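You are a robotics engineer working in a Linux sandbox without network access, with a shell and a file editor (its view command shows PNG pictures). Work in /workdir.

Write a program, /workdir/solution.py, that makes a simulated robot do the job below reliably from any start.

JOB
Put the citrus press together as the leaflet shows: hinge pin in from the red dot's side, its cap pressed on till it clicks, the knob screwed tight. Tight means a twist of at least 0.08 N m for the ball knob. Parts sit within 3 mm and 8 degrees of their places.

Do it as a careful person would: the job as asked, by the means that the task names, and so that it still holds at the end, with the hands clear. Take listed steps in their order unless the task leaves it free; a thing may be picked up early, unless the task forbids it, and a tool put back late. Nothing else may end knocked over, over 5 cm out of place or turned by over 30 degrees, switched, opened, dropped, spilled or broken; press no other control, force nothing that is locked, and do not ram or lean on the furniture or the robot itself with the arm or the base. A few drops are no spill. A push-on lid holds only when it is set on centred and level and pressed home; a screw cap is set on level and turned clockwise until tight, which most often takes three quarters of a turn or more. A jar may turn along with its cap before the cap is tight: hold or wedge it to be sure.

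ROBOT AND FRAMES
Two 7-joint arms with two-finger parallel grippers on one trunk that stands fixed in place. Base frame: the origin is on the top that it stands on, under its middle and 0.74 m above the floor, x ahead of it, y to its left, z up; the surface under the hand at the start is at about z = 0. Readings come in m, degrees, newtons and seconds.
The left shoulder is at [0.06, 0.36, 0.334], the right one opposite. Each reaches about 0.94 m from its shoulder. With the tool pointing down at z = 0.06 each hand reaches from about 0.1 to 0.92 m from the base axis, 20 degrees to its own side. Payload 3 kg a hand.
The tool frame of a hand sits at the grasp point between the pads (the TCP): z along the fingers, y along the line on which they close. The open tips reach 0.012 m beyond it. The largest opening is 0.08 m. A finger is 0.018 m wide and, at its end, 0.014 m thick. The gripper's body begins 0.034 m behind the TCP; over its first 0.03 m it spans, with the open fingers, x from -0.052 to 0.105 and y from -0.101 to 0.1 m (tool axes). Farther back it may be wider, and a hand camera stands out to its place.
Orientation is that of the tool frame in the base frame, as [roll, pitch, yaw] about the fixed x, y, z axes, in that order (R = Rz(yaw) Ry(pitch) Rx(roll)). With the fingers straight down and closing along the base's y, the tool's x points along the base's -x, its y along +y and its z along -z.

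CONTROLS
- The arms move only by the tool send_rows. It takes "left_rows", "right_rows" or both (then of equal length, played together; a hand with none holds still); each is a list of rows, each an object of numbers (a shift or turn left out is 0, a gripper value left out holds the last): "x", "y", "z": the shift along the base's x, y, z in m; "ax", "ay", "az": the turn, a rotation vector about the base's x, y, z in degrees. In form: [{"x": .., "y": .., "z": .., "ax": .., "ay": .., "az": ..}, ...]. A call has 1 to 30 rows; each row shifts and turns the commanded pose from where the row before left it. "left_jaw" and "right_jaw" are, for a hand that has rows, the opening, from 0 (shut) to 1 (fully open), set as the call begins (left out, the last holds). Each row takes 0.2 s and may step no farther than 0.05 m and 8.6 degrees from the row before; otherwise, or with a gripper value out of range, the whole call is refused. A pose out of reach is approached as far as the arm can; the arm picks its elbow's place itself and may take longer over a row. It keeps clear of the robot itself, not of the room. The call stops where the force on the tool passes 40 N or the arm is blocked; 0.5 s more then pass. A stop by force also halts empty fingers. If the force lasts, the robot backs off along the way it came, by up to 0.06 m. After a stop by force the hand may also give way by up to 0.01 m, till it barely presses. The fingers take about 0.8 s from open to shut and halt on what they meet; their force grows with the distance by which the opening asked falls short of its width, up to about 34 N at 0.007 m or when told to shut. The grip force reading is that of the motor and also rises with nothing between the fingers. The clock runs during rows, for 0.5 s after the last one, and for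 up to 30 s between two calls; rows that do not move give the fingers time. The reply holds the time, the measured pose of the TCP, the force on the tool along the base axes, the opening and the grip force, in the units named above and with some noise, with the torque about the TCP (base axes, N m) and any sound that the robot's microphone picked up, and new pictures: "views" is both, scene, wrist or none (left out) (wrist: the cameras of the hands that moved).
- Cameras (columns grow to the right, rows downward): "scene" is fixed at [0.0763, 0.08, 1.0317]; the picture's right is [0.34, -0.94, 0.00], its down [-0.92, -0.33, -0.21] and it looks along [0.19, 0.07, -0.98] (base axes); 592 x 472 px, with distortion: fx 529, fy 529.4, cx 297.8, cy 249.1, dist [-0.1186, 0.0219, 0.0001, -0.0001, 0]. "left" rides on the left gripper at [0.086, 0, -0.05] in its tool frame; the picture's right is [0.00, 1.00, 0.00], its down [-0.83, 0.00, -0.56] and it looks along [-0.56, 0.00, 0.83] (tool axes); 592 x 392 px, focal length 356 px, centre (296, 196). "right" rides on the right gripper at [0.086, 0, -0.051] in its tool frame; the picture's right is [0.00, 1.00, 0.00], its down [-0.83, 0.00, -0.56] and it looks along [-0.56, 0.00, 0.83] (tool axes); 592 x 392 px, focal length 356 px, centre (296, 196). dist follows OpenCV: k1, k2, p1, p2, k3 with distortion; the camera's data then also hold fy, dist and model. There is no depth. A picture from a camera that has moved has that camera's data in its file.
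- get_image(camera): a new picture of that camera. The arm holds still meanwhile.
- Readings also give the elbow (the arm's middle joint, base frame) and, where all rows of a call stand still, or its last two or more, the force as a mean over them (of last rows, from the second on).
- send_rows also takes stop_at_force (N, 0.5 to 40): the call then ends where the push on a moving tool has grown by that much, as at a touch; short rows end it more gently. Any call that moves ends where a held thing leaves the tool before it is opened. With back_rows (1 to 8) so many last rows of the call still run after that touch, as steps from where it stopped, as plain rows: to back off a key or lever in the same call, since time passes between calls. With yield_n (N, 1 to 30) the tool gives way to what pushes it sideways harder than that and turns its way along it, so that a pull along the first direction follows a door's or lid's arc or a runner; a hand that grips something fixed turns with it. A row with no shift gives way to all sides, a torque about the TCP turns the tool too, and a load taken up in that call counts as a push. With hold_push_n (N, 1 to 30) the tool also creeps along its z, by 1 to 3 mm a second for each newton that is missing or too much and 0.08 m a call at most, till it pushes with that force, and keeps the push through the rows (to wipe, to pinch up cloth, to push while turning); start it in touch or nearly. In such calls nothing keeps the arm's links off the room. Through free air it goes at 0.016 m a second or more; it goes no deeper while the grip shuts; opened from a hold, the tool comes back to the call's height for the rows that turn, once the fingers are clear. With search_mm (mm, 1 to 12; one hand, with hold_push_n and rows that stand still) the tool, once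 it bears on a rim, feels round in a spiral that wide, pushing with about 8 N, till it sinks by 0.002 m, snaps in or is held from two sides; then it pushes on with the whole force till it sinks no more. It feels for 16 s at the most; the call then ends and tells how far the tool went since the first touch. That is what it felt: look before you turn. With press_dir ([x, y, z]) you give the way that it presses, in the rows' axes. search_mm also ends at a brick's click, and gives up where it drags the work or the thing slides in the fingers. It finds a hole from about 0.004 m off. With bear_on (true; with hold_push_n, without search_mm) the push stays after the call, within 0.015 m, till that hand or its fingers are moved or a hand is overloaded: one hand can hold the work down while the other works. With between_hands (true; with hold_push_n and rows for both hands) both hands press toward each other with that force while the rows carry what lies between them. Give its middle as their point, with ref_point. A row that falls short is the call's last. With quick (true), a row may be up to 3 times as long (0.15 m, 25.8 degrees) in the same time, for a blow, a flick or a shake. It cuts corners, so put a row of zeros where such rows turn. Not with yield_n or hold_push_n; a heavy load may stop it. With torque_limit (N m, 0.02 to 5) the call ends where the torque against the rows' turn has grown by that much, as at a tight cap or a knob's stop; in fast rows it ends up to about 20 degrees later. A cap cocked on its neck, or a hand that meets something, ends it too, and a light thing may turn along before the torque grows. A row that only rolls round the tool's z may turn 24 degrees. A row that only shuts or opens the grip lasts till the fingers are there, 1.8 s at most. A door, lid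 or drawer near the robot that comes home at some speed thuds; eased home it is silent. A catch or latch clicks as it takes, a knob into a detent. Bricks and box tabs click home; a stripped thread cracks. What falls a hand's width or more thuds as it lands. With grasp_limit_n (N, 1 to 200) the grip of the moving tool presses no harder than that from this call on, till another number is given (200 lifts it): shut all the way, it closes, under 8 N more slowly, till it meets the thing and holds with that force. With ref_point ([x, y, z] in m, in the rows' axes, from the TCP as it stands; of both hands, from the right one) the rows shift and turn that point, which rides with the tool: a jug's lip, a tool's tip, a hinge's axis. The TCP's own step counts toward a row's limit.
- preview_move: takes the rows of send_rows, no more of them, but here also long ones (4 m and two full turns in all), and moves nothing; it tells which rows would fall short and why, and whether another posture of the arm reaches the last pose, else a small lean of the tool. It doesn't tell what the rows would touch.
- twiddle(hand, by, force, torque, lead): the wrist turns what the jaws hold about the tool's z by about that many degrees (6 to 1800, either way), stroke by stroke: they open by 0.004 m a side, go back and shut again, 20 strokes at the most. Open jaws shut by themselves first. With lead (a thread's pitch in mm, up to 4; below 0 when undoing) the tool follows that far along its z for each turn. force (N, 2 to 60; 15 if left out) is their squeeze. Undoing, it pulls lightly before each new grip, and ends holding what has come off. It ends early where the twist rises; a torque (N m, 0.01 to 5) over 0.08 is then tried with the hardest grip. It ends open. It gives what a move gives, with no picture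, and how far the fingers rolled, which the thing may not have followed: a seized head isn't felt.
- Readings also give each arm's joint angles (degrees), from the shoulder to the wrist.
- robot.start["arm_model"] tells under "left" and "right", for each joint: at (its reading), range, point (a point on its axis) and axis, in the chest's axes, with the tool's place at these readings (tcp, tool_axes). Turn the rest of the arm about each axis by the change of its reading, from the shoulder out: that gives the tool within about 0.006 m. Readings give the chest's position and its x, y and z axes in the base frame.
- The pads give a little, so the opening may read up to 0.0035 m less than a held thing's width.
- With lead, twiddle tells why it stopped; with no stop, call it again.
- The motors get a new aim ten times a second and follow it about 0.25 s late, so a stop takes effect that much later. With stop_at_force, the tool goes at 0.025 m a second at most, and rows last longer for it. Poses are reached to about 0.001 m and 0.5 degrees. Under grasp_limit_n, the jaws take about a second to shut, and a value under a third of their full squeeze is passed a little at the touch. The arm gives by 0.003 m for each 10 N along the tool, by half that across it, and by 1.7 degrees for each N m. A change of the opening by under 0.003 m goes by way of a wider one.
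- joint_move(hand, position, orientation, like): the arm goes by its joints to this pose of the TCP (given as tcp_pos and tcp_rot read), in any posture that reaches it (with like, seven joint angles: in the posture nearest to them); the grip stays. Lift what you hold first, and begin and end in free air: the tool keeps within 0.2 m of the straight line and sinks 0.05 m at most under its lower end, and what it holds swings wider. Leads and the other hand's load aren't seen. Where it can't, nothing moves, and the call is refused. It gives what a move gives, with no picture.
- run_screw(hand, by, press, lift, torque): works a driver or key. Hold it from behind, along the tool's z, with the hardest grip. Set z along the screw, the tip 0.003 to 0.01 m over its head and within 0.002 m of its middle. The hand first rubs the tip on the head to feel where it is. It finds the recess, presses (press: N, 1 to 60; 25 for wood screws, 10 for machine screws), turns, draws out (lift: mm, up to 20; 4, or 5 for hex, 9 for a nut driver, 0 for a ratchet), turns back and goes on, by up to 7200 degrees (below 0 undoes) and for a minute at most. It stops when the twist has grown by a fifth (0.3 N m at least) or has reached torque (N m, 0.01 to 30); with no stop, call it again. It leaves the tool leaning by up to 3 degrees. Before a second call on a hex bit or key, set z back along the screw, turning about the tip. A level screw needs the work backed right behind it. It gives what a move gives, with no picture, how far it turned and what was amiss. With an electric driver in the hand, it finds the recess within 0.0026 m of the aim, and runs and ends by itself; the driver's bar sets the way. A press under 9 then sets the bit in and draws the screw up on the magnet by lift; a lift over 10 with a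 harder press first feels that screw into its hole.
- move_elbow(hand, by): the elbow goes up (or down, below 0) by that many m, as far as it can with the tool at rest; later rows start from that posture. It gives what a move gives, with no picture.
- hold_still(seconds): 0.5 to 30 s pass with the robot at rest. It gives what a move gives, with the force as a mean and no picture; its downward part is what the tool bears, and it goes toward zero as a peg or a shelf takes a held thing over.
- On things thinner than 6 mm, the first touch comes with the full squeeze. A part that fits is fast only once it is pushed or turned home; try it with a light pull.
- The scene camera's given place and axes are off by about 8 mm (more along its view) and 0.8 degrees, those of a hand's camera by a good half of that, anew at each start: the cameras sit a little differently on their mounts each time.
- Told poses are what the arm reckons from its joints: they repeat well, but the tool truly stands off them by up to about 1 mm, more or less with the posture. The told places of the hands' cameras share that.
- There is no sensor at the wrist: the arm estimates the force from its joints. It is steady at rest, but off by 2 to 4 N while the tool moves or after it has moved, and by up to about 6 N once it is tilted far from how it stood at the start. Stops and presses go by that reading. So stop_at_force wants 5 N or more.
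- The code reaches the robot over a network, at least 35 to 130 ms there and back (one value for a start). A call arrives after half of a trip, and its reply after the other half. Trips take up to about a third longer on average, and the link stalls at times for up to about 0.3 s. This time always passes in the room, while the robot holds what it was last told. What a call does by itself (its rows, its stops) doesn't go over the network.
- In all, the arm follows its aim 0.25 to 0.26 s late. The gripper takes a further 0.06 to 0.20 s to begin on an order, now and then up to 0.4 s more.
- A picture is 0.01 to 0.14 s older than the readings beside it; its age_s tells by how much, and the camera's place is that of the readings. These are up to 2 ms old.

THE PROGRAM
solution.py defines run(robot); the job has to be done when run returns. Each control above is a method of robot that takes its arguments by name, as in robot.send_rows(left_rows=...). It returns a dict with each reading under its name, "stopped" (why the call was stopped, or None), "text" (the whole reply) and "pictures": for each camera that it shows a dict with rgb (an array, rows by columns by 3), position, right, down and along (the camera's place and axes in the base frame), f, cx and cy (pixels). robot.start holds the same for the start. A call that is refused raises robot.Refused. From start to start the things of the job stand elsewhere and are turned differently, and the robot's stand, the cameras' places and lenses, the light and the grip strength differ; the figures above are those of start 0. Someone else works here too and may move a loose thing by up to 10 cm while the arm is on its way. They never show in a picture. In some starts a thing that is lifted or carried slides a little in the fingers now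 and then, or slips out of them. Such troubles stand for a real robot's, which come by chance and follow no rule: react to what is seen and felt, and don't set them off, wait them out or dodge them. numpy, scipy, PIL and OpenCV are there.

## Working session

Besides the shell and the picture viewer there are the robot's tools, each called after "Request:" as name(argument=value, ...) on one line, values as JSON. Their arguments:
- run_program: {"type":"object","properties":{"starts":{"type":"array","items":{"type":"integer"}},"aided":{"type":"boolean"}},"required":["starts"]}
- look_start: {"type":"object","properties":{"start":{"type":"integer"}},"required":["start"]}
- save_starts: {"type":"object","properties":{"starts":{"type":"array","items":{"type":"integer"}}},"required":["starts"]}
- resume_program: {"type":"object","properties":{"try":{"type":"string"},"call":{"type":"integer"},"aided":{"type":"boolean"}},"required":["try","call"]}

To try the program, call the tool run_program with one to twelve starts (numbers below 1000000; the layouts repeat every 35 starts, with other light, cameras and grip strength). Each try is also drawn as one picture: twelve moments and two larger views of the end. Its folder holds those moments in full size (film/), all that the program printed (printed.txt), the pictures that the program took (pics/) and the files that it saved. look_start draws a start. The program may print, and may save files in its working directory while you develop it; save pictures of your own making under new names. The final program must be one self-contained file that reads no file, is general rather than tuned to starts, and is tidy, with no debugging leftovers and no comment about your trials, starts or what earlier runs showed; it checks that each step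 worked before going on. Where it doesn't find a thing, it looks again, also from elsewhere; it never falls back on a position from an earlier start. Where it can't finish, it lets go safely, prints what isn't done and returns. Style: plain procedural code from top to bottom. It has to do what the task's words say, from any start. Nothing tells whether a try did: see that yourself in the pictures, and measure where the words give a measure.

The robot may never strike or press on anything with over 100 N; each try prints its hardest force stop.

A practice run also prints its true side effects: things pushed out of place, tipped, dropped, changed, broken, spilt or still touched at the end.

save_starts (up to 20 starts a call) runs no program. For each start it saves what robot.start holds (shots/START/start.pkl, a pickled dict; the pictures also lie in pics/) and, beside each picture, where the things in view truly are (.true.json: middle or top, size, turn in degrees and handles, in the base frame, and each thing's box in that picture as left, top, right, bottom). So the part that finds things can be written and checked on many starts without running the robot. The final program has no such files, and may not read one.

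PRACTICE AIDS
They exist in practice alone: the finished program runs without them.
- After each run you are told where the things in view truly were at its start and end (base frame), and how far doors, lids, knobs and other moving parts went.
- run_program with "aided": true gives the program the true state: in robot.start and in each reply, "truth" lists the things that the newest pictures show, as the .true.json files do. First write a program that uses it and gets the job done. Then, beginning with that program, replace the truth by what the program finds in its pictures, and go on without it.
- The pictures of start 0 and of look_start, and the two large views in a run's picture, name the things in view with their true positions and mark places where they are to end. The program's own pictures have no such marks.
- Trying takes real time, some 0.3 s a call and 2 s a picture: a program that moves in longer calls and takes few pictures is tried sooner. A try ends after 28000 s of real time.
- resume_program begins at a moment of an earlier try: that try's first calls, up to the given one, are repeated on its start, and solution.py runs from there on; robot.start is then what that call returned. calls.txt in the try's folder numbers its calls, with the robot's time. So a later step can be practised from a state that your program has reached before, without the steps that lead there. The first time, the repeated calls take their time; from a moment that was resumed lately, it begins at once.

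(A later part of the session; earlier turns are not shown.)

```bash
cd /workdir/dev; wc -l src/*.py *.py; cat src/a_head.py src/b_shapes.py
```

```text
    70 src/a_head.py
   114 src/b_shapes.py
    81 src/c_kin.py
   226 src/d_plan.py
   189 src/e_grasps.py
   135 src/f_move.py
   187 src/g_fit.py
   109 src/h_see.py
    14 src/i_find.py
    65 src/j_steps.py
     8 src/z_run.py
    36 base.py
     6 build.py
    57 bundle.py
    11 devtools.py
    22 explore.py
    13 fit0.py
    12 fit1.py
    42 kin.py
    19 layouts.py
    15 montage.py
    22 offline.py
    80 refine.py
    53 shapes.py
    22 showfit.py
  1205 sol.py
    13 t_all.py
     8 t_cap.py
    10 t_crop.py
    37 t_cup.py
    10 t_cup2.py
    13 t_fing.py
    16 t_hand.py
    28 t_kin.py
    14 t_lug.py
    15 t_reach.py
    31 t_ref1.py
    31 t_ref2.py
     8 t_sv.py
    18 t_why.py
    83 vis.py
    34 w_cap.py
    16 w_cap2.py
    23 w_cap3.py
    14 w_cap4.py
    13 w_cap5.py
     9 w_cap6.py
    39 w_common.py
    10 w_knob.py
    24 w_pin.py
    18 w_probe.py
     9 w_steps.py
     7 w_survey.py
  3364 total
"""Puts the citrus press together: cup, funnel, reamer, lever, hinge pin, pin cap, ball knob.

Lengths are in mm and angles in degrees; a pose is a 4 x 4 matrix. The stand's frame has x toward
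the red dot, y toward the column and z up.
"""
import cv2
import numpy as np
from scipy.spatial.transform import Rotation

job = {}


class Trouble(Exception):
    """A step did not go as it should."""


# ---------------------------------------------------------------- poses

def pose(position=(0, 0, 0), axes=np.eye(3)):
    T = np.eye(4)
    T[:3, :3], T[:3, 3] = axes, position
    return T


def shift(x=0, y=0, z=0):
    return pose((x, y, z))


def spin(x=0, y=0, z=0):
    return pose(axes=Rotation.from_rotvec([x, y, z], degrees=True).as_matrix())


def flat(x, y, yaw=0, z=0):
    return shift(x, y, z) @ spin(z=yaw)


def inv(T):
    return pose(-T[:3, 3] @ T[:3, :3], T[:3, :3].T)


def apply(T, points):
    return np.asarray(points, float) @ T[:3, :3].T + T[:3, 3]


def yaw_of(T):
    return np.degrees(np.arctan2(T[1, 0], T[0, 0]))


def lean_of(T):
    return np.degrees(np.arccos(np.clip(T[2, 2], -1, 1)))


def difference(A, B):
    """Shift and rotation vector, in the outer frame, that lead from A to B."""
    return B[:3, 3] - A[:3, 3], Rotation.from_matrix(B[:3, :3] @ A[:3, :3].T).as_rotvec(degrees=True)


def apart(A, B):
    return [np.linalg.norm(v) for v in difference(A, B)]


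def between(A, B, share):
    step, turn = difference(A, B)
    return pose(A[:3, 3] + share * step, spin(*share * turn)[:3, :3] @ A[:3, :3])


def tool(position, heading=0, tilt=0):
    """Fingers down, camera toward the heading; a tilt leans the hand away from the camera's side."""
    return pose(position) @ spin(z=heading) @ spin(y=-tilt) @ spin(x=180)


# ---------------------------------------------------------------- shapes of the parts, for the cameras

ALONG_X = (2, 0, 1)
ALONG_Y = (1, 2, 0)


def skin(rings):
    rings = np.array(rings, float)
    m, n = rings.shape[:2]
    a, b = [g.ravel() for g in np.meshgrid(np.arange(m - 1) * n, np.arange(n), indexing="ij")]
    c = (b + 1) % n
    faces = [np.column_stack([a + b, a + c, a + n + c]), np.column_stack([a + b, a + n + c, a + n + b])]
    return rings.reshape(-1, 3), np.vstack(faces)


def lathe(profile, sides=48, at=(0, 0, 0), axes=(0, 1, 2)):
    t = np.arange(sides) * 2 * np.pi / sides
    circle = np.column_stack([np.cos(t), np.sin(t)])
    points, faces = skin([level(circle * max(r, 0.01), z) for r, z in profile])
    return points[:, axes] + at, faces


def disc(radius, at, axes=(0, 1, 2)):
    return lathe([(0, -0.02), (radius, 0), (0, 0.02)], 24, at, axes)


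def level(polygon, z):
    return np.column_stack([polygon, np.full(len(polygon), z)])


def prism(polygon, low, high, axes=(0, 1, 2)):
    polygon = np.array(polygon, float)
    core = polygon * 0.001 + polygon.mean(0) * 0.999
    points, faces = skin([level(core, low), level(polygon, low), level(polygon, high), level(core, high)])
    return points[:, axes], faces


def block(x0, x1, y0, y1, z0, z1):
    return prism([(x0, y0), (x1, y0), (x1, y1), (x0, y1)], z0, z1)


def rounded(x0, x1, y0, y1, radii):
    corners = []
    for i, (x, y, sx, sy) in enumerate([(x1, y1, 1, 1), (x0, y1, -1, 1), (x0, y0, -1, -1), (x1, y0, 1, -1)]):
        r = radii[i]
        t = (i + np.linspace(0, 1, 5 if r else 1)) * np.pi / 2
        corners.append(np.column_stack([x + r * (np.cos(t) - sx), y + r * (np.sin(t) - sy)]))
    return np.vstack(corners)


def mesh(*pieces):
    """Joins pieces, and lists the edges that can show in a picture with the two faces at each."""
    points = np.vstack([p for p, _ in pieces])
    firsts = np.cumsum([0] + [len(p) for p, _ in pieces])
    faces = np.vstack([f + first for (_, f), first in zip(pieces, firsts)])
    normals = np.cross(points[faces[:, 1]] - points[faces[:, 0]], points[faces[:, 2]] - points[faces[:, 0]])
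    normals /= np.linalg.norm(normals, axis=1, keepdims=True) + 1e-30
    edges = np.sort(np.vstack([faces[:, [0, 1]], faces[:, [1, 2]], faces[:, [2, 0]]]), 1)
    order = np.lexsort(edges.T)
    edges, owner = edges[order], order % len(faces)
    k = np.flatnonzero((edges[1:] == edges[:-1]).all(1))
    edges, sides = edges[k], np.column_stack([owner[k], owner[k + 1]])
    bend = (normals[sides[:, 0]] * normals[sides[:, 1]]).sum(1)
    keep = (bend < 0.9999) & (np.linalg.norm(points[edges[:, 0]] - points[edges[:, 1]], axis=1) > 0.2)
    return dict(points=points, faces=faces, normals=normals, edges=edges[keep], sides=sides[keep],
                crease=bend[keep] < 0.8)


RING_Y, HINGE_Y, HINGE_Z, CHEEK_X = -16, 52, 149.2, 16.5
EYE_Y, EYE_Z, DOME_Y, STUD_Y = 88.1, 42.9, 20.4, -82.9
CHEEK = rounded(40, 64, 138, 160.2, [8.5, 4.3, 0, 0])
BALL = [(13.6 * np.cos(t), 15.9 + 13.6 * np.sin(t)) for t in np.radians(np.linspace(-34, 90, 11))]
PAD = rounded(-5.2, 12.2, -8.7, 8.7, [4.3, 0, 0, 4.3])
MESH = {
    "stand": mesh(prism(rounded(-54.9, 54.9, -75.9, 75.9, [27.8] * 4), 3.4, 9.7),
                  prism(rounded(-16.4, 16.4, 40.1, 64, [1.8] * 4), 12, 140.5),
                  prism(CHEEK, 8.55, CHEEK_X, ALONG_X), prism(CHEEK, -CHEEK_X, -8.55, ALONG_X),
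                  lathe([(32.2, 92.2), (40, 92.2), (40, 99.5), (33.2, 99.5), (32.2, 98.5), (32.2, 92.21)],
                        at=(0, RING_Y, 0)),
                  block(-11.8, 11.8, 23, 41, 89.1, 98.7),
                  *[disc(r, (x, HINGE_Y, HINGE_Z), ALONG_X) for r, x in [(4.2, 16.53), (4.2, -8.52), (3.3, -16.53)]],
                  disc(5.4, (36, 52, 12.2)), disc(5.5, (16.8, 52, 128.5), ALONG_X)),
    "cup": mesh(lathe([(0, 0), (25.8, 0), (28, 61.8), (25, 61.8), (22.9, 3.9), (0, 3.9)])),
    "funnel": mesh(lathe([(12.8, 0), (14, 0), (31.8, 9.8), (31.8, 18), (38, 18), (38, 32), (35.2, 32), (35.2, 21),
                          (29, 21), (29, 12.2), (12.81, 0.5), (12.8, 0.01)]),
                   block(37.5, 63.8, -6.9, 6.9, 22, 30.8)),
    "reamer": mesh(lathe([(0, 0), (34.6, 0), (34.6, 2.8), (20, 2.8), (20, 10), (18.8, 17), (15.1, 24), (9.2, 30),
                          (3.7, 34), (0, 36)])),
    "lever": mesh(block(-7.75, 7.75, -94, 83.4, 36.8, 49),
                  lathe([(0, -7.95), (7, -7.95), (7, 7.95), (0, 7.95)], 24, (0, EYE_Y, EYE_Z), ALONG_X),
                  lathe([(0, 0), (29, 0), (29, 14), (27.5, 21), (22.4, 28), (16, 35), (13, 37)], at=(0, DOME_Y, 0)),
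                  lathe([(2.7, 49), (2.7, 62), (0, 62)], 16, (0, STUD_Y, 0))),
    "pin": mesh(lathe([(0, -26.9), (1.8, -26.9), (3, -25.2), (3, 15), (7.85, 15), (7.85, 25.4), (7.65, 26.2),
                       (7.05, 26.8), (6.25, 27), (0, 27)], 32, axes=ALONG_X)),
    "cap": mesh(lathe([(0, -6.9), (6.1, -6.9), (7, -6.66), (7.66, -6), (7.9, -5.1), (7.9, 7), (4.15, 7), (3.1, 6),
                       (3.1, -2), (0, -2)], 32, axes=ALONG_X)),
    "knob": mesh(lathe([(0, 0), (9.3, 0), (9.3, 5.8)] + BALL, 32)),
    "rest": mesh(block(-55, 55, -25, 25, 0, 8)),
    "pad": mesh(prism(PAD, 0, 9.4, ALONG_Y)),
    "finger": mesh(block(-10, 10, -0.5, 15.5, -6.5, 12.5),
                   prism([(-0.5, -6.5), (9, -24), (28, -24), (15.5, -2)], -10.5, 10.5, ALONG_X),
                   block(-11.5, 11.5, 9, 28, -40, -24)),
}
PLACE = {
    "cup": flat(0, RING_Y, 0, 12.1),
    "funnel": flat(0, RING_Y, 180, 81.8),
    "reamer": flat(0, RING_Y, 0, 102.8),
    "lever": shift(0, HINGE_Y - EYE_Y, HINGE_Z - EYE_Z),
    "pin": shift(CHEEK_X - 15, HINGE_Y, HINGE_Z),
    "cap": shift(-CHEEK_X - 7.3, HINGE_Y, HINGE_Z),
    "knob": shift(0, HINGE_Y - EYE_Y + STUD_Y, HINGE_Z + 6),
}
```

```bash
cd /workdir/dev; cat src/c_kin.py src/d_plan.py
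```

```text
# ---------------------------------------------------------------- the arms

SIDE = {"left": 1, "right": -1}
OTHER = {"left": "right", "right": "left"}
LINKS = [(0, 333, 0), (0, 0, -90), (0, 316, 90), (82.5, 0, 90), (-82.5, 384, -90), (0, 0, 90), (88, 0, 90)]
WRIST_TO_TCP = 207
LOW = np.array([-164, -99, -164, 6, -164, -33, -209.0])
HIGH = np.array([164, 99, 164, 174, 164, 179, 119.0])
PARK = {"left": np.array([-78, -5, 0, 108, 0, 77, 0.0]), "right": np.array([-35, -22, 0, 122, 0, 80, 0.0])}
# Balls that cover an arm: joint frame, middle in that frame, radius.
ARM_BALLS = [(1, (0, 0, 55), 68), (1, (0, 0, -55), 68), (2, (0, 0, -210), 62), (2, (0, 0, -140), 60),
             (2, (0, 0, -70), 62), (3, (0, 0, 55), 62), (3, (0, 0, -55), 62), (3, (-60, 70, 0), 58),
             (4, (0, 0, -270), 60), (4, (0, 10, -210), 58), (4, (0, 70, -140), 42), (4, (0, 85, -70), 42),
             (4, (0, 75, 0), 52), (5, (0, 0, 0), 56), (5, (45, 0, 0), 48), (6, (0, 0, -35), 50), (6, (0, 0, 20), 48)]
BALL_RADII = np.array([r for _, _, r in ARM_BALLS])


def turns(axis, angles):
    """Rotation matrices about the axis with that number; the angles are in radians."""
    i, j = (axis + 1) % 3, (axis + 2) % 3
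    M = np.zeros(np.shape(angles) + (3, 3))
    M[..., axis, axis] = 1
    M[..., i, i] = M[..., j, j] = np.cos(angles)
    M[..., j, i] = np.sin(angles)
    M[..., i, j] = -M[..., j, i]
    return M


def joint_frames(hand, joints):
    """Origins and axes of the seven joints and of the tool, for each row of joint readings."""
    joints, s = np.atleast_2d(joints), -SIDE[hand]
    q = np.radians(joints * [s, 1, s, -1, s, -1, s] + [0, 0, 0, 0, 0, 180, 180])
    axes, origin, frames = np.tile(np.eye(3), (len(q), 1, 1)), np.array([60, -360 * s, 1.0]), []
    for i, (a, d, twist) in enumerate(LINKS):
        origin = origin + a * axes[:, :, 0]
        axes = axes @ turns(0, np.radians(twist))
        origin = origin + d * axes[:, :, 2]
        axes = axes @ turns(2, q[:, i])
        frames.append((origin, axes))
    return frames + [(origin + WRIST_TO_TCP * axes[:, :, 2], axes)]


def tool_poses(hand, joints):
    return [pose(p, axes) for p, axes in zip(*joint_frames(hand, joints)[-1])]


def arm_balls(hand, joints):
    frames = joint_frames(hand, joints)
    return np.stack([frames[i][0] + frames[i][1] @ np.array(p, float) for i, p, _ in ARM_BALLS], 1)


def postures(hand, T):
    """All joint readings that reach a tool pose, with the last joint in steps of 3 degrees."""
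    s, last = -SIDE[hand], np.arange(-207, 118, 3.0)
    R6 = T[:3, :3] @ turns(2, -np.radians(s * last + 180)) @ turns(0, -np.pi / 2)
    reach = np.array([60, -360 * s, 334]) - (T[:3, 3] - WRIST_TO_TCP * T[:3, 2] - 88 * R6[:, :, 0])
    upper, lower = np.hypot(82.5, 316), np.hypot(82.5, 384)
    bend = ((reach ** 2).sum(1) - upper ** 2 - lower ** 2) / (2 * upper * lower)
    q4 = -np.arccos(np.clip(bend, -1, 1)) - np.arctan2(82.5, 316) - np.arctan2(82.5, 384)
    v4 = np.array([82.5, -384, 0]) + turns(2, -q4) @ np.array([-82.5, -316, 0])
    v6 = np.einsum("nji,nj->ni", R6, reach)
    swing = v4[:, 1] / np.hypot(v6[:, 0], v6[:, 1])
    possible, found = (abs(bend) < 1) & (abs(swing) < 1), []
    for wrist in (1, -1):
        q6 = np.arctan2(v6[:, 0], v6[:, 1]) + wrist * np.arccos(np.clip(swing, -1, 1))
        w = np.einsum("nij,nj->ni", turns(2, q6), v6)
        q5 = np.arctan2(v4[:, 0], v4[:, 2]) - np.arctan2(w[:, 0], w[:, 2])
        R3 = R6 @ turns(2, -q6) @ turns(1, -q5) @ turns(2, -q4) @ turns(0, -np.pi / 2)
        for e in (1, -1):
            q1, q3 = np.arctan2(e * R3[:, 1, 2], e * R3[:, 0, 2]), np.arctan2(e * R3[:, 2, 1], -e * R3[:, 2, 0])
            q2 = e * np.arccos(np.clip(R3[:, 2, 2], -1, 1))
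            joints = (np.degrees(np.column_stack([s * q1, q2, s * q3, -q4, s * q5, np.pi - q6])) + 180) % 360 - 180
            joints = np.column_stack([joints, last])
            found.append(joints[possible & (joint_margin(joints) > 2)])
    return np.vstack(found)


def joint_margin(joints):
    return np.minimum(np.minimum(joints - LOW, HIGH - joints).min(-1), joints[..., 3] - 36)


# ---------------------------------------------------------------- room for the hand and the arm

def box(x0, x1, y0, y1, z0, z1):
    return (shift((x0 + x1) / 2, (y0 + y1) / 2, (z0 + z1) / 2),
            np.array([x1 - x0, y1 - y0, z1 - z0]) / 2, None)


def tube(x, y, inner, outer, z0, z1):
    return shift(x, y, (z0 + z1) / 2), np.array([outer, outer, (z1 - z0) / 2]), inner


def ball(middle, radius):
    return shift(*middle), np.full(3, radius), -1


def placed(T, solids):
    return [(T @ middle, half, inner) for middle, half, inner in solids]


LEAFLET_SLOPE, LEAFLET_LENGTH = 60, 305
HULL = {
    "stand": [box(-55, 55, -76, 76, 0, 11), box(-17, 17, 39, 64, 0, 160), tube(0, RING_Y, 32, 40, 91, 100),
              box(-11, 11, 22, 40, 88, 99)],
    "cup": [tube(0, 0, 0, 28, 0, 62)],
    "funnel": [tube(0, 0, 0, 38, 0, 32), box(36, 64, -7, 7, 22, 31)],
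    "reamer": [tube(0, 0, 0, 35, 0, 3), tube(0, 0, 0, 20, 0, 24), tube(0, 0, 0, 12, 0, 36)],
    "lever": [box(-8, 8, -95, 95, 36, 50), tube(0, DOME_Y, 0, 28, 0, 30), tube(0, STUD_Y, 0, 3, 40, 62)],
    "pin": [box(-27, 15, -3, 3, -3, 3), box(15, 27, -8, 8, -8, 8)],
    "cap": [box(-7, 7, -8, 8, -8, 8)],
    "knob": [tube(0, 0, 0, 14, 0, 30)],
    "rest": [box(-55, 55, -25, 25, 0, 7)],
}
TABLE = box(-400, 900, -1200, 1200, -400, 0)
WALL = box(215, 400, -1200, 1200, 0, 1200)
MAST = [tube(0, 0, 0, 52, 0, 120), box(-140, 74, -30, 30, 95, 150), box(-400, 22, -22, 22, 0, 1200)]
BODY = [box(-20, 20, -102, 102, -103, -34), box(-53, -20, -18, 18, -80, -39),
        *placed(shift(92, 0, -64) @ spin(y=-34), [box(-14, 14, -14, 14, -14, 14)]),
        *placed(shift(30, 0, -95) @ spin(y=-24), [box(0, 55, -4, 4, -4, 4)]),
        tube(0, 0, 0, 45, -165, -105), box(-8, 8, -104, -45, -126, -103),
        *placed(spin(z=135), [box(40, 88, -22, 22, -146, -108)])]


def arm_foot(hand):
    y = 360 * SIDE[hand]
    return [tube(60, y, 0, 68, 0, 330), box(-100, 60, y - 98, y + 98, 0, 120), tube(60, y, 0, 98, 0, 25)]


def arm_hull(hand, joints):
    balls = [ball(middle, radius + 22) for middle, radius in zip(arm_balls(hand, joints)[0], BALL_RADII)]
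    return arm_foot(hand) + balls + placed(tool_poses(hand, joints)[0], BODY + [box(-10, 10, -45, 45, -34, 12)])


def leaflet_hull(T):
    """A leaflet on its easel with the wall behind it. Its frame lies in the middle of its lower edge."""
    board = placed(spin(y=-LEAFLET_SLOPE), [box(0, LEAFLET_LENGTH, -212, 212, -70, 2)])
    return placed(T, board + [box(100, 230, -212, 212, 0, 150)]) + placed(shift(T[0, 3]), [WALL])


def obstacles(without=()):
    solids = [TABLE] + MAST + job["clutter"]
    for name, T in job["at"].items():
        if name not in without:
            solids += placed(T, HULL[name])
    return solids


def clearance(points, solids, enough=60):
    """Distance of each point from the nearest solid, as far as it is under `enough`."""
    flat_points = points.reshape(-1, 3)
    least = np.full(len(flat_points), float(enough))
    low, high = flat_points.min(0) - enough, flat_points.max(0) + enough
    for T, half, inner in solids:
        span = abs(T[:3, :3]) @ half
        if (T[:3, 3] + span < low).any() or (T[:3, 3] - span > high).any():
            continue
        x, y, z = abs((flat_points - T[:3, 3]) @ T[:3, :3]).T
        if inner == -1:
            least = np.minimum(least, np.maximum(np.sqrt(x * x + y * y + z * z) - half[0], -1))
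            continue
        if inner is None:
            a, b = x - half[0], y - half[1]
        else:
            r = np.hypot(x, y)
            a, b = r - half[0], inner - r if inner else -1 - r
        c = z - half[2]
        outside = np.sqrt(np.maximum(a, 0) ** 2 + np.maximum(b, 0) ** 2 + np.maximum(c, 0) ** 2)
        least = np.minimum(least, np.where(outside > 0, outside, -1))
    return least.reshape(points.shape[:-1])


def cloud(solids, spacing=9):
    """Points on the outside of solids."""
    points = []
    for T, half, inner in solids:
        grid = np.stack(np.meshgrid(*[np.linspace(-1, 1, int(2 * h / spacing) + 2) for h in half]), -1).reshape(-1, 3)
        grid = grid[abs(grid).max(1) == 1]
        if inner is not None:
            grid[:, :2] *= (abs(grid[:, :2]).max(1) / (np.hypot(grid[:, 0], grid[:, 1]) + 1e-9))[:, None]
        points.append(apply(T, grid * half))
    return np.vstack(points)


FINGER = cloud([box(-9, 9, 0, 14, -6, 12), box(-9, 9, 6, 17, -13, -6), box(-9, 9, 9, 21, -21, -13),
                box(-10, 10, 11, 26, -34, -23)], 7)
GRIPPER = np.vstack([cloud(BODY[:4], 11), cloud(BODY[4:], 20)])


def finger_points(gap):
    finger = FINGER + [0, gap / 2, 0]
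    return np.vstack([finger, finger * [1, -1, 1]])


def hand_points(gap):
    return np.vstack([finger_points(gap), GRIPPER])


def room_along(path, points, solids, enough=30):
    poses = path[:1]
    for A, B in zip(path, path[1:]):
        n = int(max(apart(A, B)[0] / 20, apart(A, B)[1] / 8)) + 1
        poses += [between(A, B, (i + 1) / n) for i in range(n)]
    return clearance(np.stack([apply(T, points) for T in poses]), solids, enough).min()


def arm_room(hand, joints, solids):
    """How far each posture keeps the arm from the solids, from its own foot and from itself."""
    balls = arm_balls(hand, joints)
    room = (clearance(balls[:, 2:], solids, 130) - BALL_RADII[2:]).min(1)
    room = np.minimum(room, (clearance(balls[:, 10:], arm_foot(hand), 130) - BALL_RADII[10:]).min(1))
    folded = np.linalg.norm(balls[:, 11:, None] - balls[:, None, :3], axis=3) - BALL_RADII[11:, None] - BALL_RADII[:3]
    return np.minimum(room, folded.min((1, 2)) + 15)


def squeeze_cost(room, least, ample):
    """Nothing for ample room, more and more toward the least room that will do, endless under it."""
    return np.where(room < least, np.inf, np.maximum((ample - room) / (ample - least), 0) ** 2)


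def posture_cost(hand, joints, solids):
    elbow_height = joint_frames(hand, joints)[3][0][:, 2]
    return (4 * squeeze_cost(joint_margin(joints), 4, 20) + 3 * squeeze_cost(arm_room(hand, joints, solids), 8, 50)
            + (660 - elbow_height) / 250 + (joints[:, 2] / 130) ** 2 + (joints[:, 4] / 150) ** 2)


def follow(hand, path, solids, bound=np.inf):
    """Cost of the arm's best way along tool poses, and its postures at the first and the last of them."""
    first = joints = postures(hand, path[0])[::2]
    cost = posture_cost(hand, joints, solids) if len(joints) else np.zeros(0)
    for T in path[1:]:
        options, good = postures(hand, T), cost < bound
        if not len(options) or not good.any():
            return np.inf, None, None
        first, joints, cost = first[good], joints[good], cost[good]
        nearest = options[((joints[:, None] - options) ** 2).sum(2).argmin(1)]
        jump, joints = abs(nearest - joints).max(1), nearest
        cost = np.maximum(cost, posture_cost(hand, joints, solids) + 3 * squeeze_cost(60 - jump, 15, 35))
    return (cost.min(), first[cost.argmin()], joints[cost.argmin()]) if len(first) else (np.inf, None, None)


def hand_cost(option, gap, without):
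    path, fingers = option["path"], finger_points(gap)
    if min(apply(T, fingers)[:, 2].min() for T in path) < -1.5:
        return np.inf
    cost = 4 * squeeze_cost(room_along(path, GRIPPER, obstacles(without)), 2, 16)
    if cost < np.inf:
        cost += 2 * squeeze_cost(room_along(path, fingers, obstacles(without)[1:]), 2, 12)
    if cost < np.inf and "load" in option:
        cost += 2 * squeeze_cost(room_along(path, option["load"], obstacles(without + job["mounted"])[1:]), 3, 16)
    return cost


def choose(hand, options, gap, without, bound=np.inf, other_posture=None):
    """The cheapest option. Each has a `path` of tool poses and a `cost`, and may name a `load` of points."""
    idle = arm_hull(OTHER[hand], PARK[OTHER[hand]] if other_posture is None else other_posture)
    solids, points, best = obstacles(without) + idle, hand_points(gap), None
    for option in options:
        if "hand_cost" not in option and option["cost"] < bound:
            option["hand_cost"] = hand_cost(option, gap, without)
    for option in sorted(options, key=lambda o: o["cost"] + o.get("hand_cost", np.inf)):
        cost = option["cost"] + option.get("hand_cost", np.inf)
        if cost + 0.5 >= bound:
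            break
        cost += 3 * squeeze_cost(room_along(option["path"], points, idle + arm_foot(hand), 50), 8, 45)
        if cost < bound:
            arm_cost, first, last = follow(hand, option["path"], solids, bound - cost)
            if cost + arm_cost < bound:
                bound = cost + arm_cost
                best = dict(option, cost=bound, joints=first, last_joints=last, hand=hand)
    return best


def route(hand, start, goal, points, solids):
    """Postures that lead from one to another with the arm, and the points that ride on the tool, in free air."""
    def room(joints):
        origin, axes = joint_frames(hand, joints)[-1]
        riding = origin[:, None] + points @ axes.transpose(0, 2, 1)
        own = np.linalg.norm(riding[:, ::3, None] - arm_balls(hand, joints)[:, None, :5], axis=3) - BALL_RADII[:5]
        return np.min([clearance(riding, solids + arm_foot(hand), 40).min(1), own.min((1, 2)),
                       arm_room(hand, joints, solids) + 15], 0)

    ends = np.array([start, goal])
    room_at_ends = room(ends)

    def free(a, b):
        steps = np.linspace(a, b, int(abs((b - a) * [1, 1, 1, 1, 0.6, 0.6, 0.3]).max() / 2.5) + 2)
        need = np.minimum(35, (room_at_ends - 4 + 0.5 * abs(steps[:, None] - ends).max(2)).min(1))
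        return all((room(steps[i::4]) >= need[i::4]).all() for i in (2, 0, 1, 3) if len(steps) > i)

    if free(start, goal):
        return [goal]
    chance, ways = np.random.default_rng(0), ([[start]], [[goal]])
    for attempt in range(500):
        side = attempt % 2
        way = ways[side][chance.integers(len(ways[side])) if attempt > 40 else 0]
        spread = min(5 + attempt / 2, 40)
        step = chance.normal(0, spread, 7) - [0, 12 + spread / 2, 0, 0, 0, 0, 0]
        via = way[-1] + step + chance.uniform(0, 0.3) * (ends[1 - side] - way[-1])
        if joint_margin(via) < 6 or not free(way[-1], via):
            continue
        ways[side].append(way + [via])
        for other in sorted(ways[1 - side], key=lambda w: abs(w[-1] - via).sum())[:3]:
            if free(via, other[-1]):
                whole = way + [via] + other[::-1]
                return (whole[::-1] if side else whole)[1:]
    raise Trouble("no free way for the %s arm" % hand)
```

```bash
cd /workdir/dev; cat src/e_grasps.py src/f_move.py
```

```text
# ---------------------------------------------------------------- how each part is taken and put

CAMERA = pose((86, 0, -50.3), np.column_stack([(0, 1, 0), (-0.827, 0, -0.562), (-0.562, 0, 0.827)]))
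CAMERA[:3, :3] = Rotation.from_matrix(CAMERA[:3, :3]).as_matrix()
ROUND = ("cup", "reamer", "knob")
MIDDLE = {"stand": (0, 0, 70), "cup": (0, 0, 35), "funnel": (10, 0, 22), "reamer": (0, 0, 10), "lever": (0, 0, 45),
          "pin": (0, 0, 0), "cap": (0, 0, 0), "knob": (0, 0, 15)}
# The width that the fingers take hold of, and their opening before and after.
WIDTH = {"cup": 55, "funnel": 14, "reamer": 39, "lever": 15.6, "pin": 16, "cap": 15.6, "knob": 27}
OPENING = {"cup": 74, "funnel": 34, "reamer": 58, "lever": 36, "pin": 30, "cap": 30, "knob": 46}
# The way by which a part leaves its place, in the stand's frame, and how far it goes till it is free.
WAY_OUT = {"cup": (0, 0, 6), "funnel": (0, 0, 19), "reamer": (0, 0, 11), "lever": (0, 0, 17.5),
           "pin": (42, 0, 0), "cap": (-9, 0, 0), "knob": (0, 0, 13)}
# How each part can lie on the table; it is set down in the first of these poses.
LYING = {"stand": [shift()], "rest": [shift()], "cup": [shift()], "funnel": [shift()], "reamer": [shift()],
         "lever": [shift()], "knob": [shift()], "pin": [shift(z=6) @ spin(y=-6.9)], "cap": [shift(z=7.9)]}


def on_rest(name):
    return name in ("pin", "cap") and name not in job["mounted"] and job["at"][name][2, 3] > 15


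def grasps(name, to_mount=True):
    """Tool poses in the part's frame, with what each is worth less than the best."""
    if name == "cup" and to_mount:
        return [(tool((-9, 0, 34), 0, 60), 0), (tool((-8, 0, 36), 0, 66), 0.3)]
    if name == "cap" and not to_mount and on_rest(name):
        return [(tool((0, 0, 8.3), heading), 0) for heading in (0, 180)]
    found = []
    for tilt in (0, 15, 30, 45) if name in ROUND else (0, 15, 30, 45, -15, -30):
        reach = 9 + 0.115 * abs(tilt)
        sag = 8.5 * np.cos(np.radians(tilt)) + 5.5 * np.sin(np.radians(abs(tilt))) - 8.5
        where = {"cup": (0, 0, 52), "funnel": (42 + reach, 0, 29), "reamer": (0, 0, 24), "lever": (0, 14, 50),
                 "pin": (16 + reach, 0, 5.2), "cap": (5 - reach, 0, 5.2), "knob": (0, 0, 18)}[name]
        heading = {"funnel": 180, "lever": 90, "pin": 180}.get(name, 0)
        cost = abs(tilt - 15 * (name in ("lever", "pin"))) / (15 if name == "cap" else 40)
        found.append((shift(z=sag) @ tool(where, heading, tilt), cost))
        if name not in ROUND and not to_mount:
            found.append((shift(z=sag) @ tool(where, heading + 180, -tilt), cost + 0.5))
    return found


def raised(T, by):
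    return shift(z=by) @ T


def looking_at(T, point, distance, lowest):
    """A tool pose turned like T whose camera has the point in the middle, with the whole hand above `lowest`."""
    T, camera = pose(axes=T[:3, :3]), pose(axes=T[:3, :3]) @ CAMERA
    T[:3, 3] = point - camera[:3, 3] - distance * camera[:3, 2]
    return raised(T, max(0, lowest - apply(T, hand_points(0))[:, 2].min()))


def ways_to_take(name, T, grasp):
    """Paths to a part that stands on the table: a look, a pose over it and the grasp."""
    turns, options = [(np.eye(4), 0)], []
    if name in ROUND:
        turns = [(spin(z=turn), 0) for turn in range(0, 360, 15)]
    elif name == "pin" and on_rest(name):
        turns += [(spin(x=roll), 0.5) for roll in (-14, 14)]
    for turn, cost in turns:
        G = T @ turn @ grasp
        look = looking_at(G, apply(T, MIDDLE[name]), 210 if name == "lever" else 160, 80)
        options.append(dict(cost=cost, turn=turn, path=[look, raised(G, 55), G]))
    return options


def ways_to_set_down(name, spots, grasp):
    options = []
    for spot in spots:
        for goal in [spot @ spin(z=turn) for turn in (range(0, 360, 15) if name in ROUND else [0])]:
            G = goal @ grasp
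            options.append(dict(cost=0, goal=goal, path=[raised(G, 110), raised(G, 55), G],
                                load=apply(inv(grasp), cloud(HULL[name]))))
    return options


def ways_to_mount(name, grasp):
    """Paths that bring a held part to its place. `way` and `goal` are the part's poses in the stand's frame."""
    S, options = job["at"]["stand"], []
    out = np.array(WAY_OUT[name], float)
    if name == "cup":
        turns = [(spin(z=90 + side), entry) for side in range(-90, 91, 10) for entry in (-20, 0, 20)
                 if abs(side + entry) <= 90]
    elif name in ROUND:
        turns = [(spin(z=turn), 0) for turn in range(0, 360, 15)]
    elif name in ("pin", "cap"):
        turns = [(spin(x=roll), roll / 2) for roll in range(-90, 91, 15)]
    else:
        turns = [(np.eye(4), 0)]
    for turn, slant in turns:
        goal = PLACE[name] @ turn
        if name == "cup":
            back = (goal @ spin(z=slant))[:3, 0]
            lean = goal @ shift(-26.5) @ spin(y=-6) @ shift(26.5) @ inv(goal)
            way = [shift(*-70 * back + (0, 0, 75)) @ lean, shift(*-70 * back + out) @ lean, shift(*out) @ lean,
                   shift(z=1)]
        elif name in ("pin", "cap"):
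            outside = out + np.sign(out) * 12
            way = [shift(*outside + 55 * turn[:3, 2]), shift(*outside), shift(*np.sign(out) * 3)]
        else:
            way = [shift(z=max(55, 185 - goal[2, 3])), shift(*out), shift(z=7)]
        way = [step @ goal for step in way]
        path = [S @ step @ grasp for step in way]
        if name in ("pin", "cap", "knob"):
            path.insert(0, looking_at(path[-1], apply(S @ goal, (0, 0, -15)), 190, 100))
        else:
            path.insert(0, S @ shift(0, -75 * (name == "funnel"), 100 if name == "cup" else 20) @ way[0] @ grasp)
        options.append(dict(cost=abs(slant) / 50, goal=goal, way=way, path=path,
                            load=apply(inv(grasp), cloud(HULL[name]))))
    return options


def ways_to_push():
    """Paths by which shut fingers come to push on the head of the pin."""
    head, options = job["at"]["stand"] @ PLACE["pin"] @ shift(27), []
    for roll in range(-90, 91, 30):
        for heading, tilt in [(0, -20), (0, -45), (0, -70), (0, -90), (180, 45), (180, 70), (180, 90)]:
            G = head @ spin(x=roll) @ tool((0, 0, 0), heading, tilt)
            push = -head[:3, 0] @ G[:3, :3]
            G = G @ shift(*-4.3 * push - (4.4 * np.sign(round(push[0], 3)), 0, 7.9))
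            path = [shift(*30 * head[:3, 0]) @ G @ shift(z=-55), shift(*14 * head[:3, 0]) @ G, G]
            options.append(dict(cost=abs(roll) / 200, path=path))
    return options


def choose_pair(hand, puts, without, bound):
    """The cheapest way to put the cap on while the other hand pushes on the pin."""
    pushes, best = ways_to_push(), None
    puts = filter(None, [choose(hand, [put], WIDTH["cap"], without, bound) for put in puts])
    for put in sorted(puts, key=lambda put: put["cost"]):
        push = choose(OTHER[hand], pushes, 0, without + ["pin"], bound - put["cost"], put["last_joints"])
        if push:
            bound = put["cost"] + push["cost"]
            best = dict(put, cost=bound, push=push)
    return best


def plan_transfer(name, sources, spots=None, without=()):
    """The best hand and grasp to take a part at one of the sources and to mount it, or to set it on a spot."""
    best, bound, without = None, np.inf, [name, *without]
    for grasp, cost in grasps(name, not spots):
        takes = [dict(way, source=T) for T in sources for way in ways_to_take(name, T, grasp)]
        puts = ways_to_set_down(name, spots, grasp) if spots else ways_to_mount(name, grasp)
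        for hand in SIDE:
            take = choose(hand, takes, OPENING[name], without, bound - cost)
            if not take:
                continue
            if name == "cap" and not spots:
                put = choose_pair(hand, puts, without, bound - cost - take["cost"])
            else:
                put = choose(hand, puts, WIDTH[name] + 8, without + ["funnel"] * (name == "reamer" and not spots),
                             bound - cost - take["cost"])
            if put:
                bound = cost + take["cost"] + put["cost"]
                best = dict(name=name, hand=hand, grasp=grasp, take=take, put=put, cost=bound, mounts=not spots)
    return best


def free_spots(name, avoid=()):
    """Lists of poses in which a part could be set down on bare table, the best places first."""
    grid = np.stack(np.meshgrid(np.arange(0, 560, 15), np.arange(-400, 760, 15), [10]), -1).reshape(-1, 3)
    inside = np.array([cv2.pointPolygonTest(job["table"], (float(x), float(y)), True) for x, y, _ in grid])
    solids = obstacles([name])[1:] + arm_foot("left") + arm_foot("right") + list(avoid)
    room = np.minimum(clearance(grid, solids, 130), inside + 40) - abs(cloud(HULL[name])[:, :2]).max()
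    worth = np.where((room > 12) & (inside > 0), room - 0.15 * np.linalg.norm(grid - job["at"][name][:3, 3], axis=1), -999)
    while worth.max() > -999:
        spot = grid[worth.argmax()]
        worth[np.linalg.norm(grid - spot, axis=1) < 75] = -999
        yield [flat(*spot[:2], yaw) @ LYING[name][0] for yaw in range(0, 1 if name in ROUND else 360, 30)]


def plan_detour(name, without=()):
    """A way to set a part down elsewhere, so that it can be mounted from there. The cost is that of the mounting."""
    best = None
    for tries, poses in enumerate(free_spots(name)):
        if tries > (2 if best else 9):
            break
        for _ in range(3):
            second = plan_transfer(name, poses, None, without)
            if not second or best and second["cost"] > best["cost"] - 0.5:
                break
            first = plan_transfer(name, [job["at"][name]], [second["take"]["source"]], without)
            if first:
                best = dict(first, cost=second["cost"])
                break
            poses = [T for T in poses if T is not second["take"]["source"]]
    return best

# ---------------------------------------------------------------- moving

STILL = np.zeros((1, 6))


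def call(control, **arguments):
    try:
        job["read"] = getattr(job["robot"], control)(**arguments)
    except job["robot"].Refused as refusal:
        raise Trouble("%s was refused: %s" % (control, refusal))
    job["heard"] += str(job["read"].get("heard") or "")
    return job["read"]


def reading(hand, name):
    return np.array(job["read"][hand + "_" + name], float)


def tcp(hand):
    axes = Rotation.from_euler("xyz", reading(hand, "tcp_rot"), degrees=True).as_matrix()
    return pose(1000 * reading(hand, "tcp_pos"), axes)


def gap(hand):
    return 1000 * reading(hand, "finger_gap")


def rows_along(poses, step=25):
    """Rows through the poses, rounded so that the rounding does not add up."""
    marks = [np.zeros(6)]
    for A, B in zip(poses, poses[1:]):
        leg, (length, angle) = np.concatenate(difference(A, B)), apart(A, B)
        count = int(max(length / step, angle / 7)) + 1
        marks += [marks[-1] + leg * (i + 1) / count for i in range(count)]
    return np.diff(np.round(marks, 1), axis=0)


def expect(hand, T):
    """Notes where the hand was sent. The arm scatters round its aim, so a reading corrects that only in part."""
    length, angle = apart(T, tcp(hand))
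    job["sent"][hand] = between(T, tcp(hand), 0.3) if length < 1.6 and angle < 1 else tcp(hand)


def named(rows):
    return [dict(zip(("x", "y", "z", "ax", "ay", "az"), row.tolist())) for row in rows / [1e3, 1e3, 1e3, 1, 1, 1]]


def send(hand, rows, **options):
    """Plays rows and tells whether they ran to their end."""
    for first in range(0, len(rows), 30):
        part, T = rows[first:first + 30], job["sent"][hand]
        call("send_rows", **{hand + "_rows": named(part)}, **options)
        for row in part:
            T = pose(T[:3, 3] + row[:3], spin(*row[3:])[:3, :3] @ T[:3, :3])
        if job["read"]["stopped"]:
            job["sent"] = {each: tcp(each) for each in SIDE}
            return False
        if part.any():
            expect(hand, T)
    return True


def leave_trail(hand, poses):
    """Keeps the way by which a hand came out of free air, less any loops."""
    trail = job["trail"][hand]
    for T in poses:
        again = [i for i, old in enumerate(trail) if max(apart(old, T)) < 3]
        trail[again[0] if again else len(trail):] = [T]


def move(hand, *poses, step=25):
    if not send(hand, rows_along([job["sent"][hand], *poses], step)):
        raise Trouble("the %s hand was stopped: %s" % (hand, job["read"]["stopped"]))
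    if apart(tcp(hand), poses[-1])[0] > 9:
        raise Trouble("the %s hand fell short" % hand)
    leave_trail(hand, poses)


def feel(hand, T, force=10, step=4):
    """Moves slowly till something pushes back, and tells whether it got there."""
    arrived = send(hand, rows_along([job["sent"][hand], T], step), stop_at_force=force)
    if arrived:
        leave_trail(hand, [T])
    return arrived


def back_out(hand):
    if job["trail"][hand]:
        move(hand, *job["trail"][hand][::-1], step=15)


def jaws(hand, opening, force=200):
    send(hand, np.repeat(STILL, 2, 0), grasp_limit_n=force, **{hand + "_jaw": float(np.clip(opening / 80, 0, 1))})


def swing(hand, T, posture):
    """Takes the arm by its joints to a tool pose in a given posture."""
    points = hand_points(gap(hand))[::2]
    if job["holder"] == hand:
        points = np.vstack([points, apply(job["in_hand"], cloud(HULL[job["held"]], 12))])
    other = OTHER[hand]
    solids = obstacles([job["held"]]) + arm_hull(other, reading(other, "joint angles"))
    last, job["trail"][hand] = reading(hand, "joint angles"), []
    for via in route(hand, last, posture, points, solids):
        hops = int(abs((via - last) / [50, 35, 50, 40, 70, 60, 150]).max()) + 1
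        for joints in np.linspace(last, via, hops + 1)[1:]:
            goal = T if np.allclose(joints, posture) else tool_poses(hand, joints)[0]
            orientation = Rotation.from_matrix(goal[:3, :3]).as_euler("xyz", degrees=True)
            call("joint_move", hand=hand, position=(goal[:3, 3] / 1000).tolist(), orientation=orientation.tolist(),
                 like=joints.tolist())
            expect(hand, goal)
            if job["read"]["stopped"]:
                raise Trouble("the %s arm was stopped: %s" % (hand, job["read"]["stopped"]))
        last = via
    job["trail"][hand] = [T]


def visit(hand, poses):
    """Takes the hand to whichever of the poses suits the arm best."""
    options = [dict(cost=cost, path=[T]) for T, cost in poses]
    best = choose(hand, options, 80, [job["held"]])
    if best:
        swing(hand, best["path"][0], best["joints"])
    return best is not None


def park(hand):
    if abs(reading(hand, "joint angles") - PARK[hand]).max() > 5:
        swing(hand, tool_poses(hand, PARK[hand])[0], PARK[hand])


def set_out(hand, way):
    park(OTHER[hand])
    swing(hand, way["path"][0], way["joints"])
```

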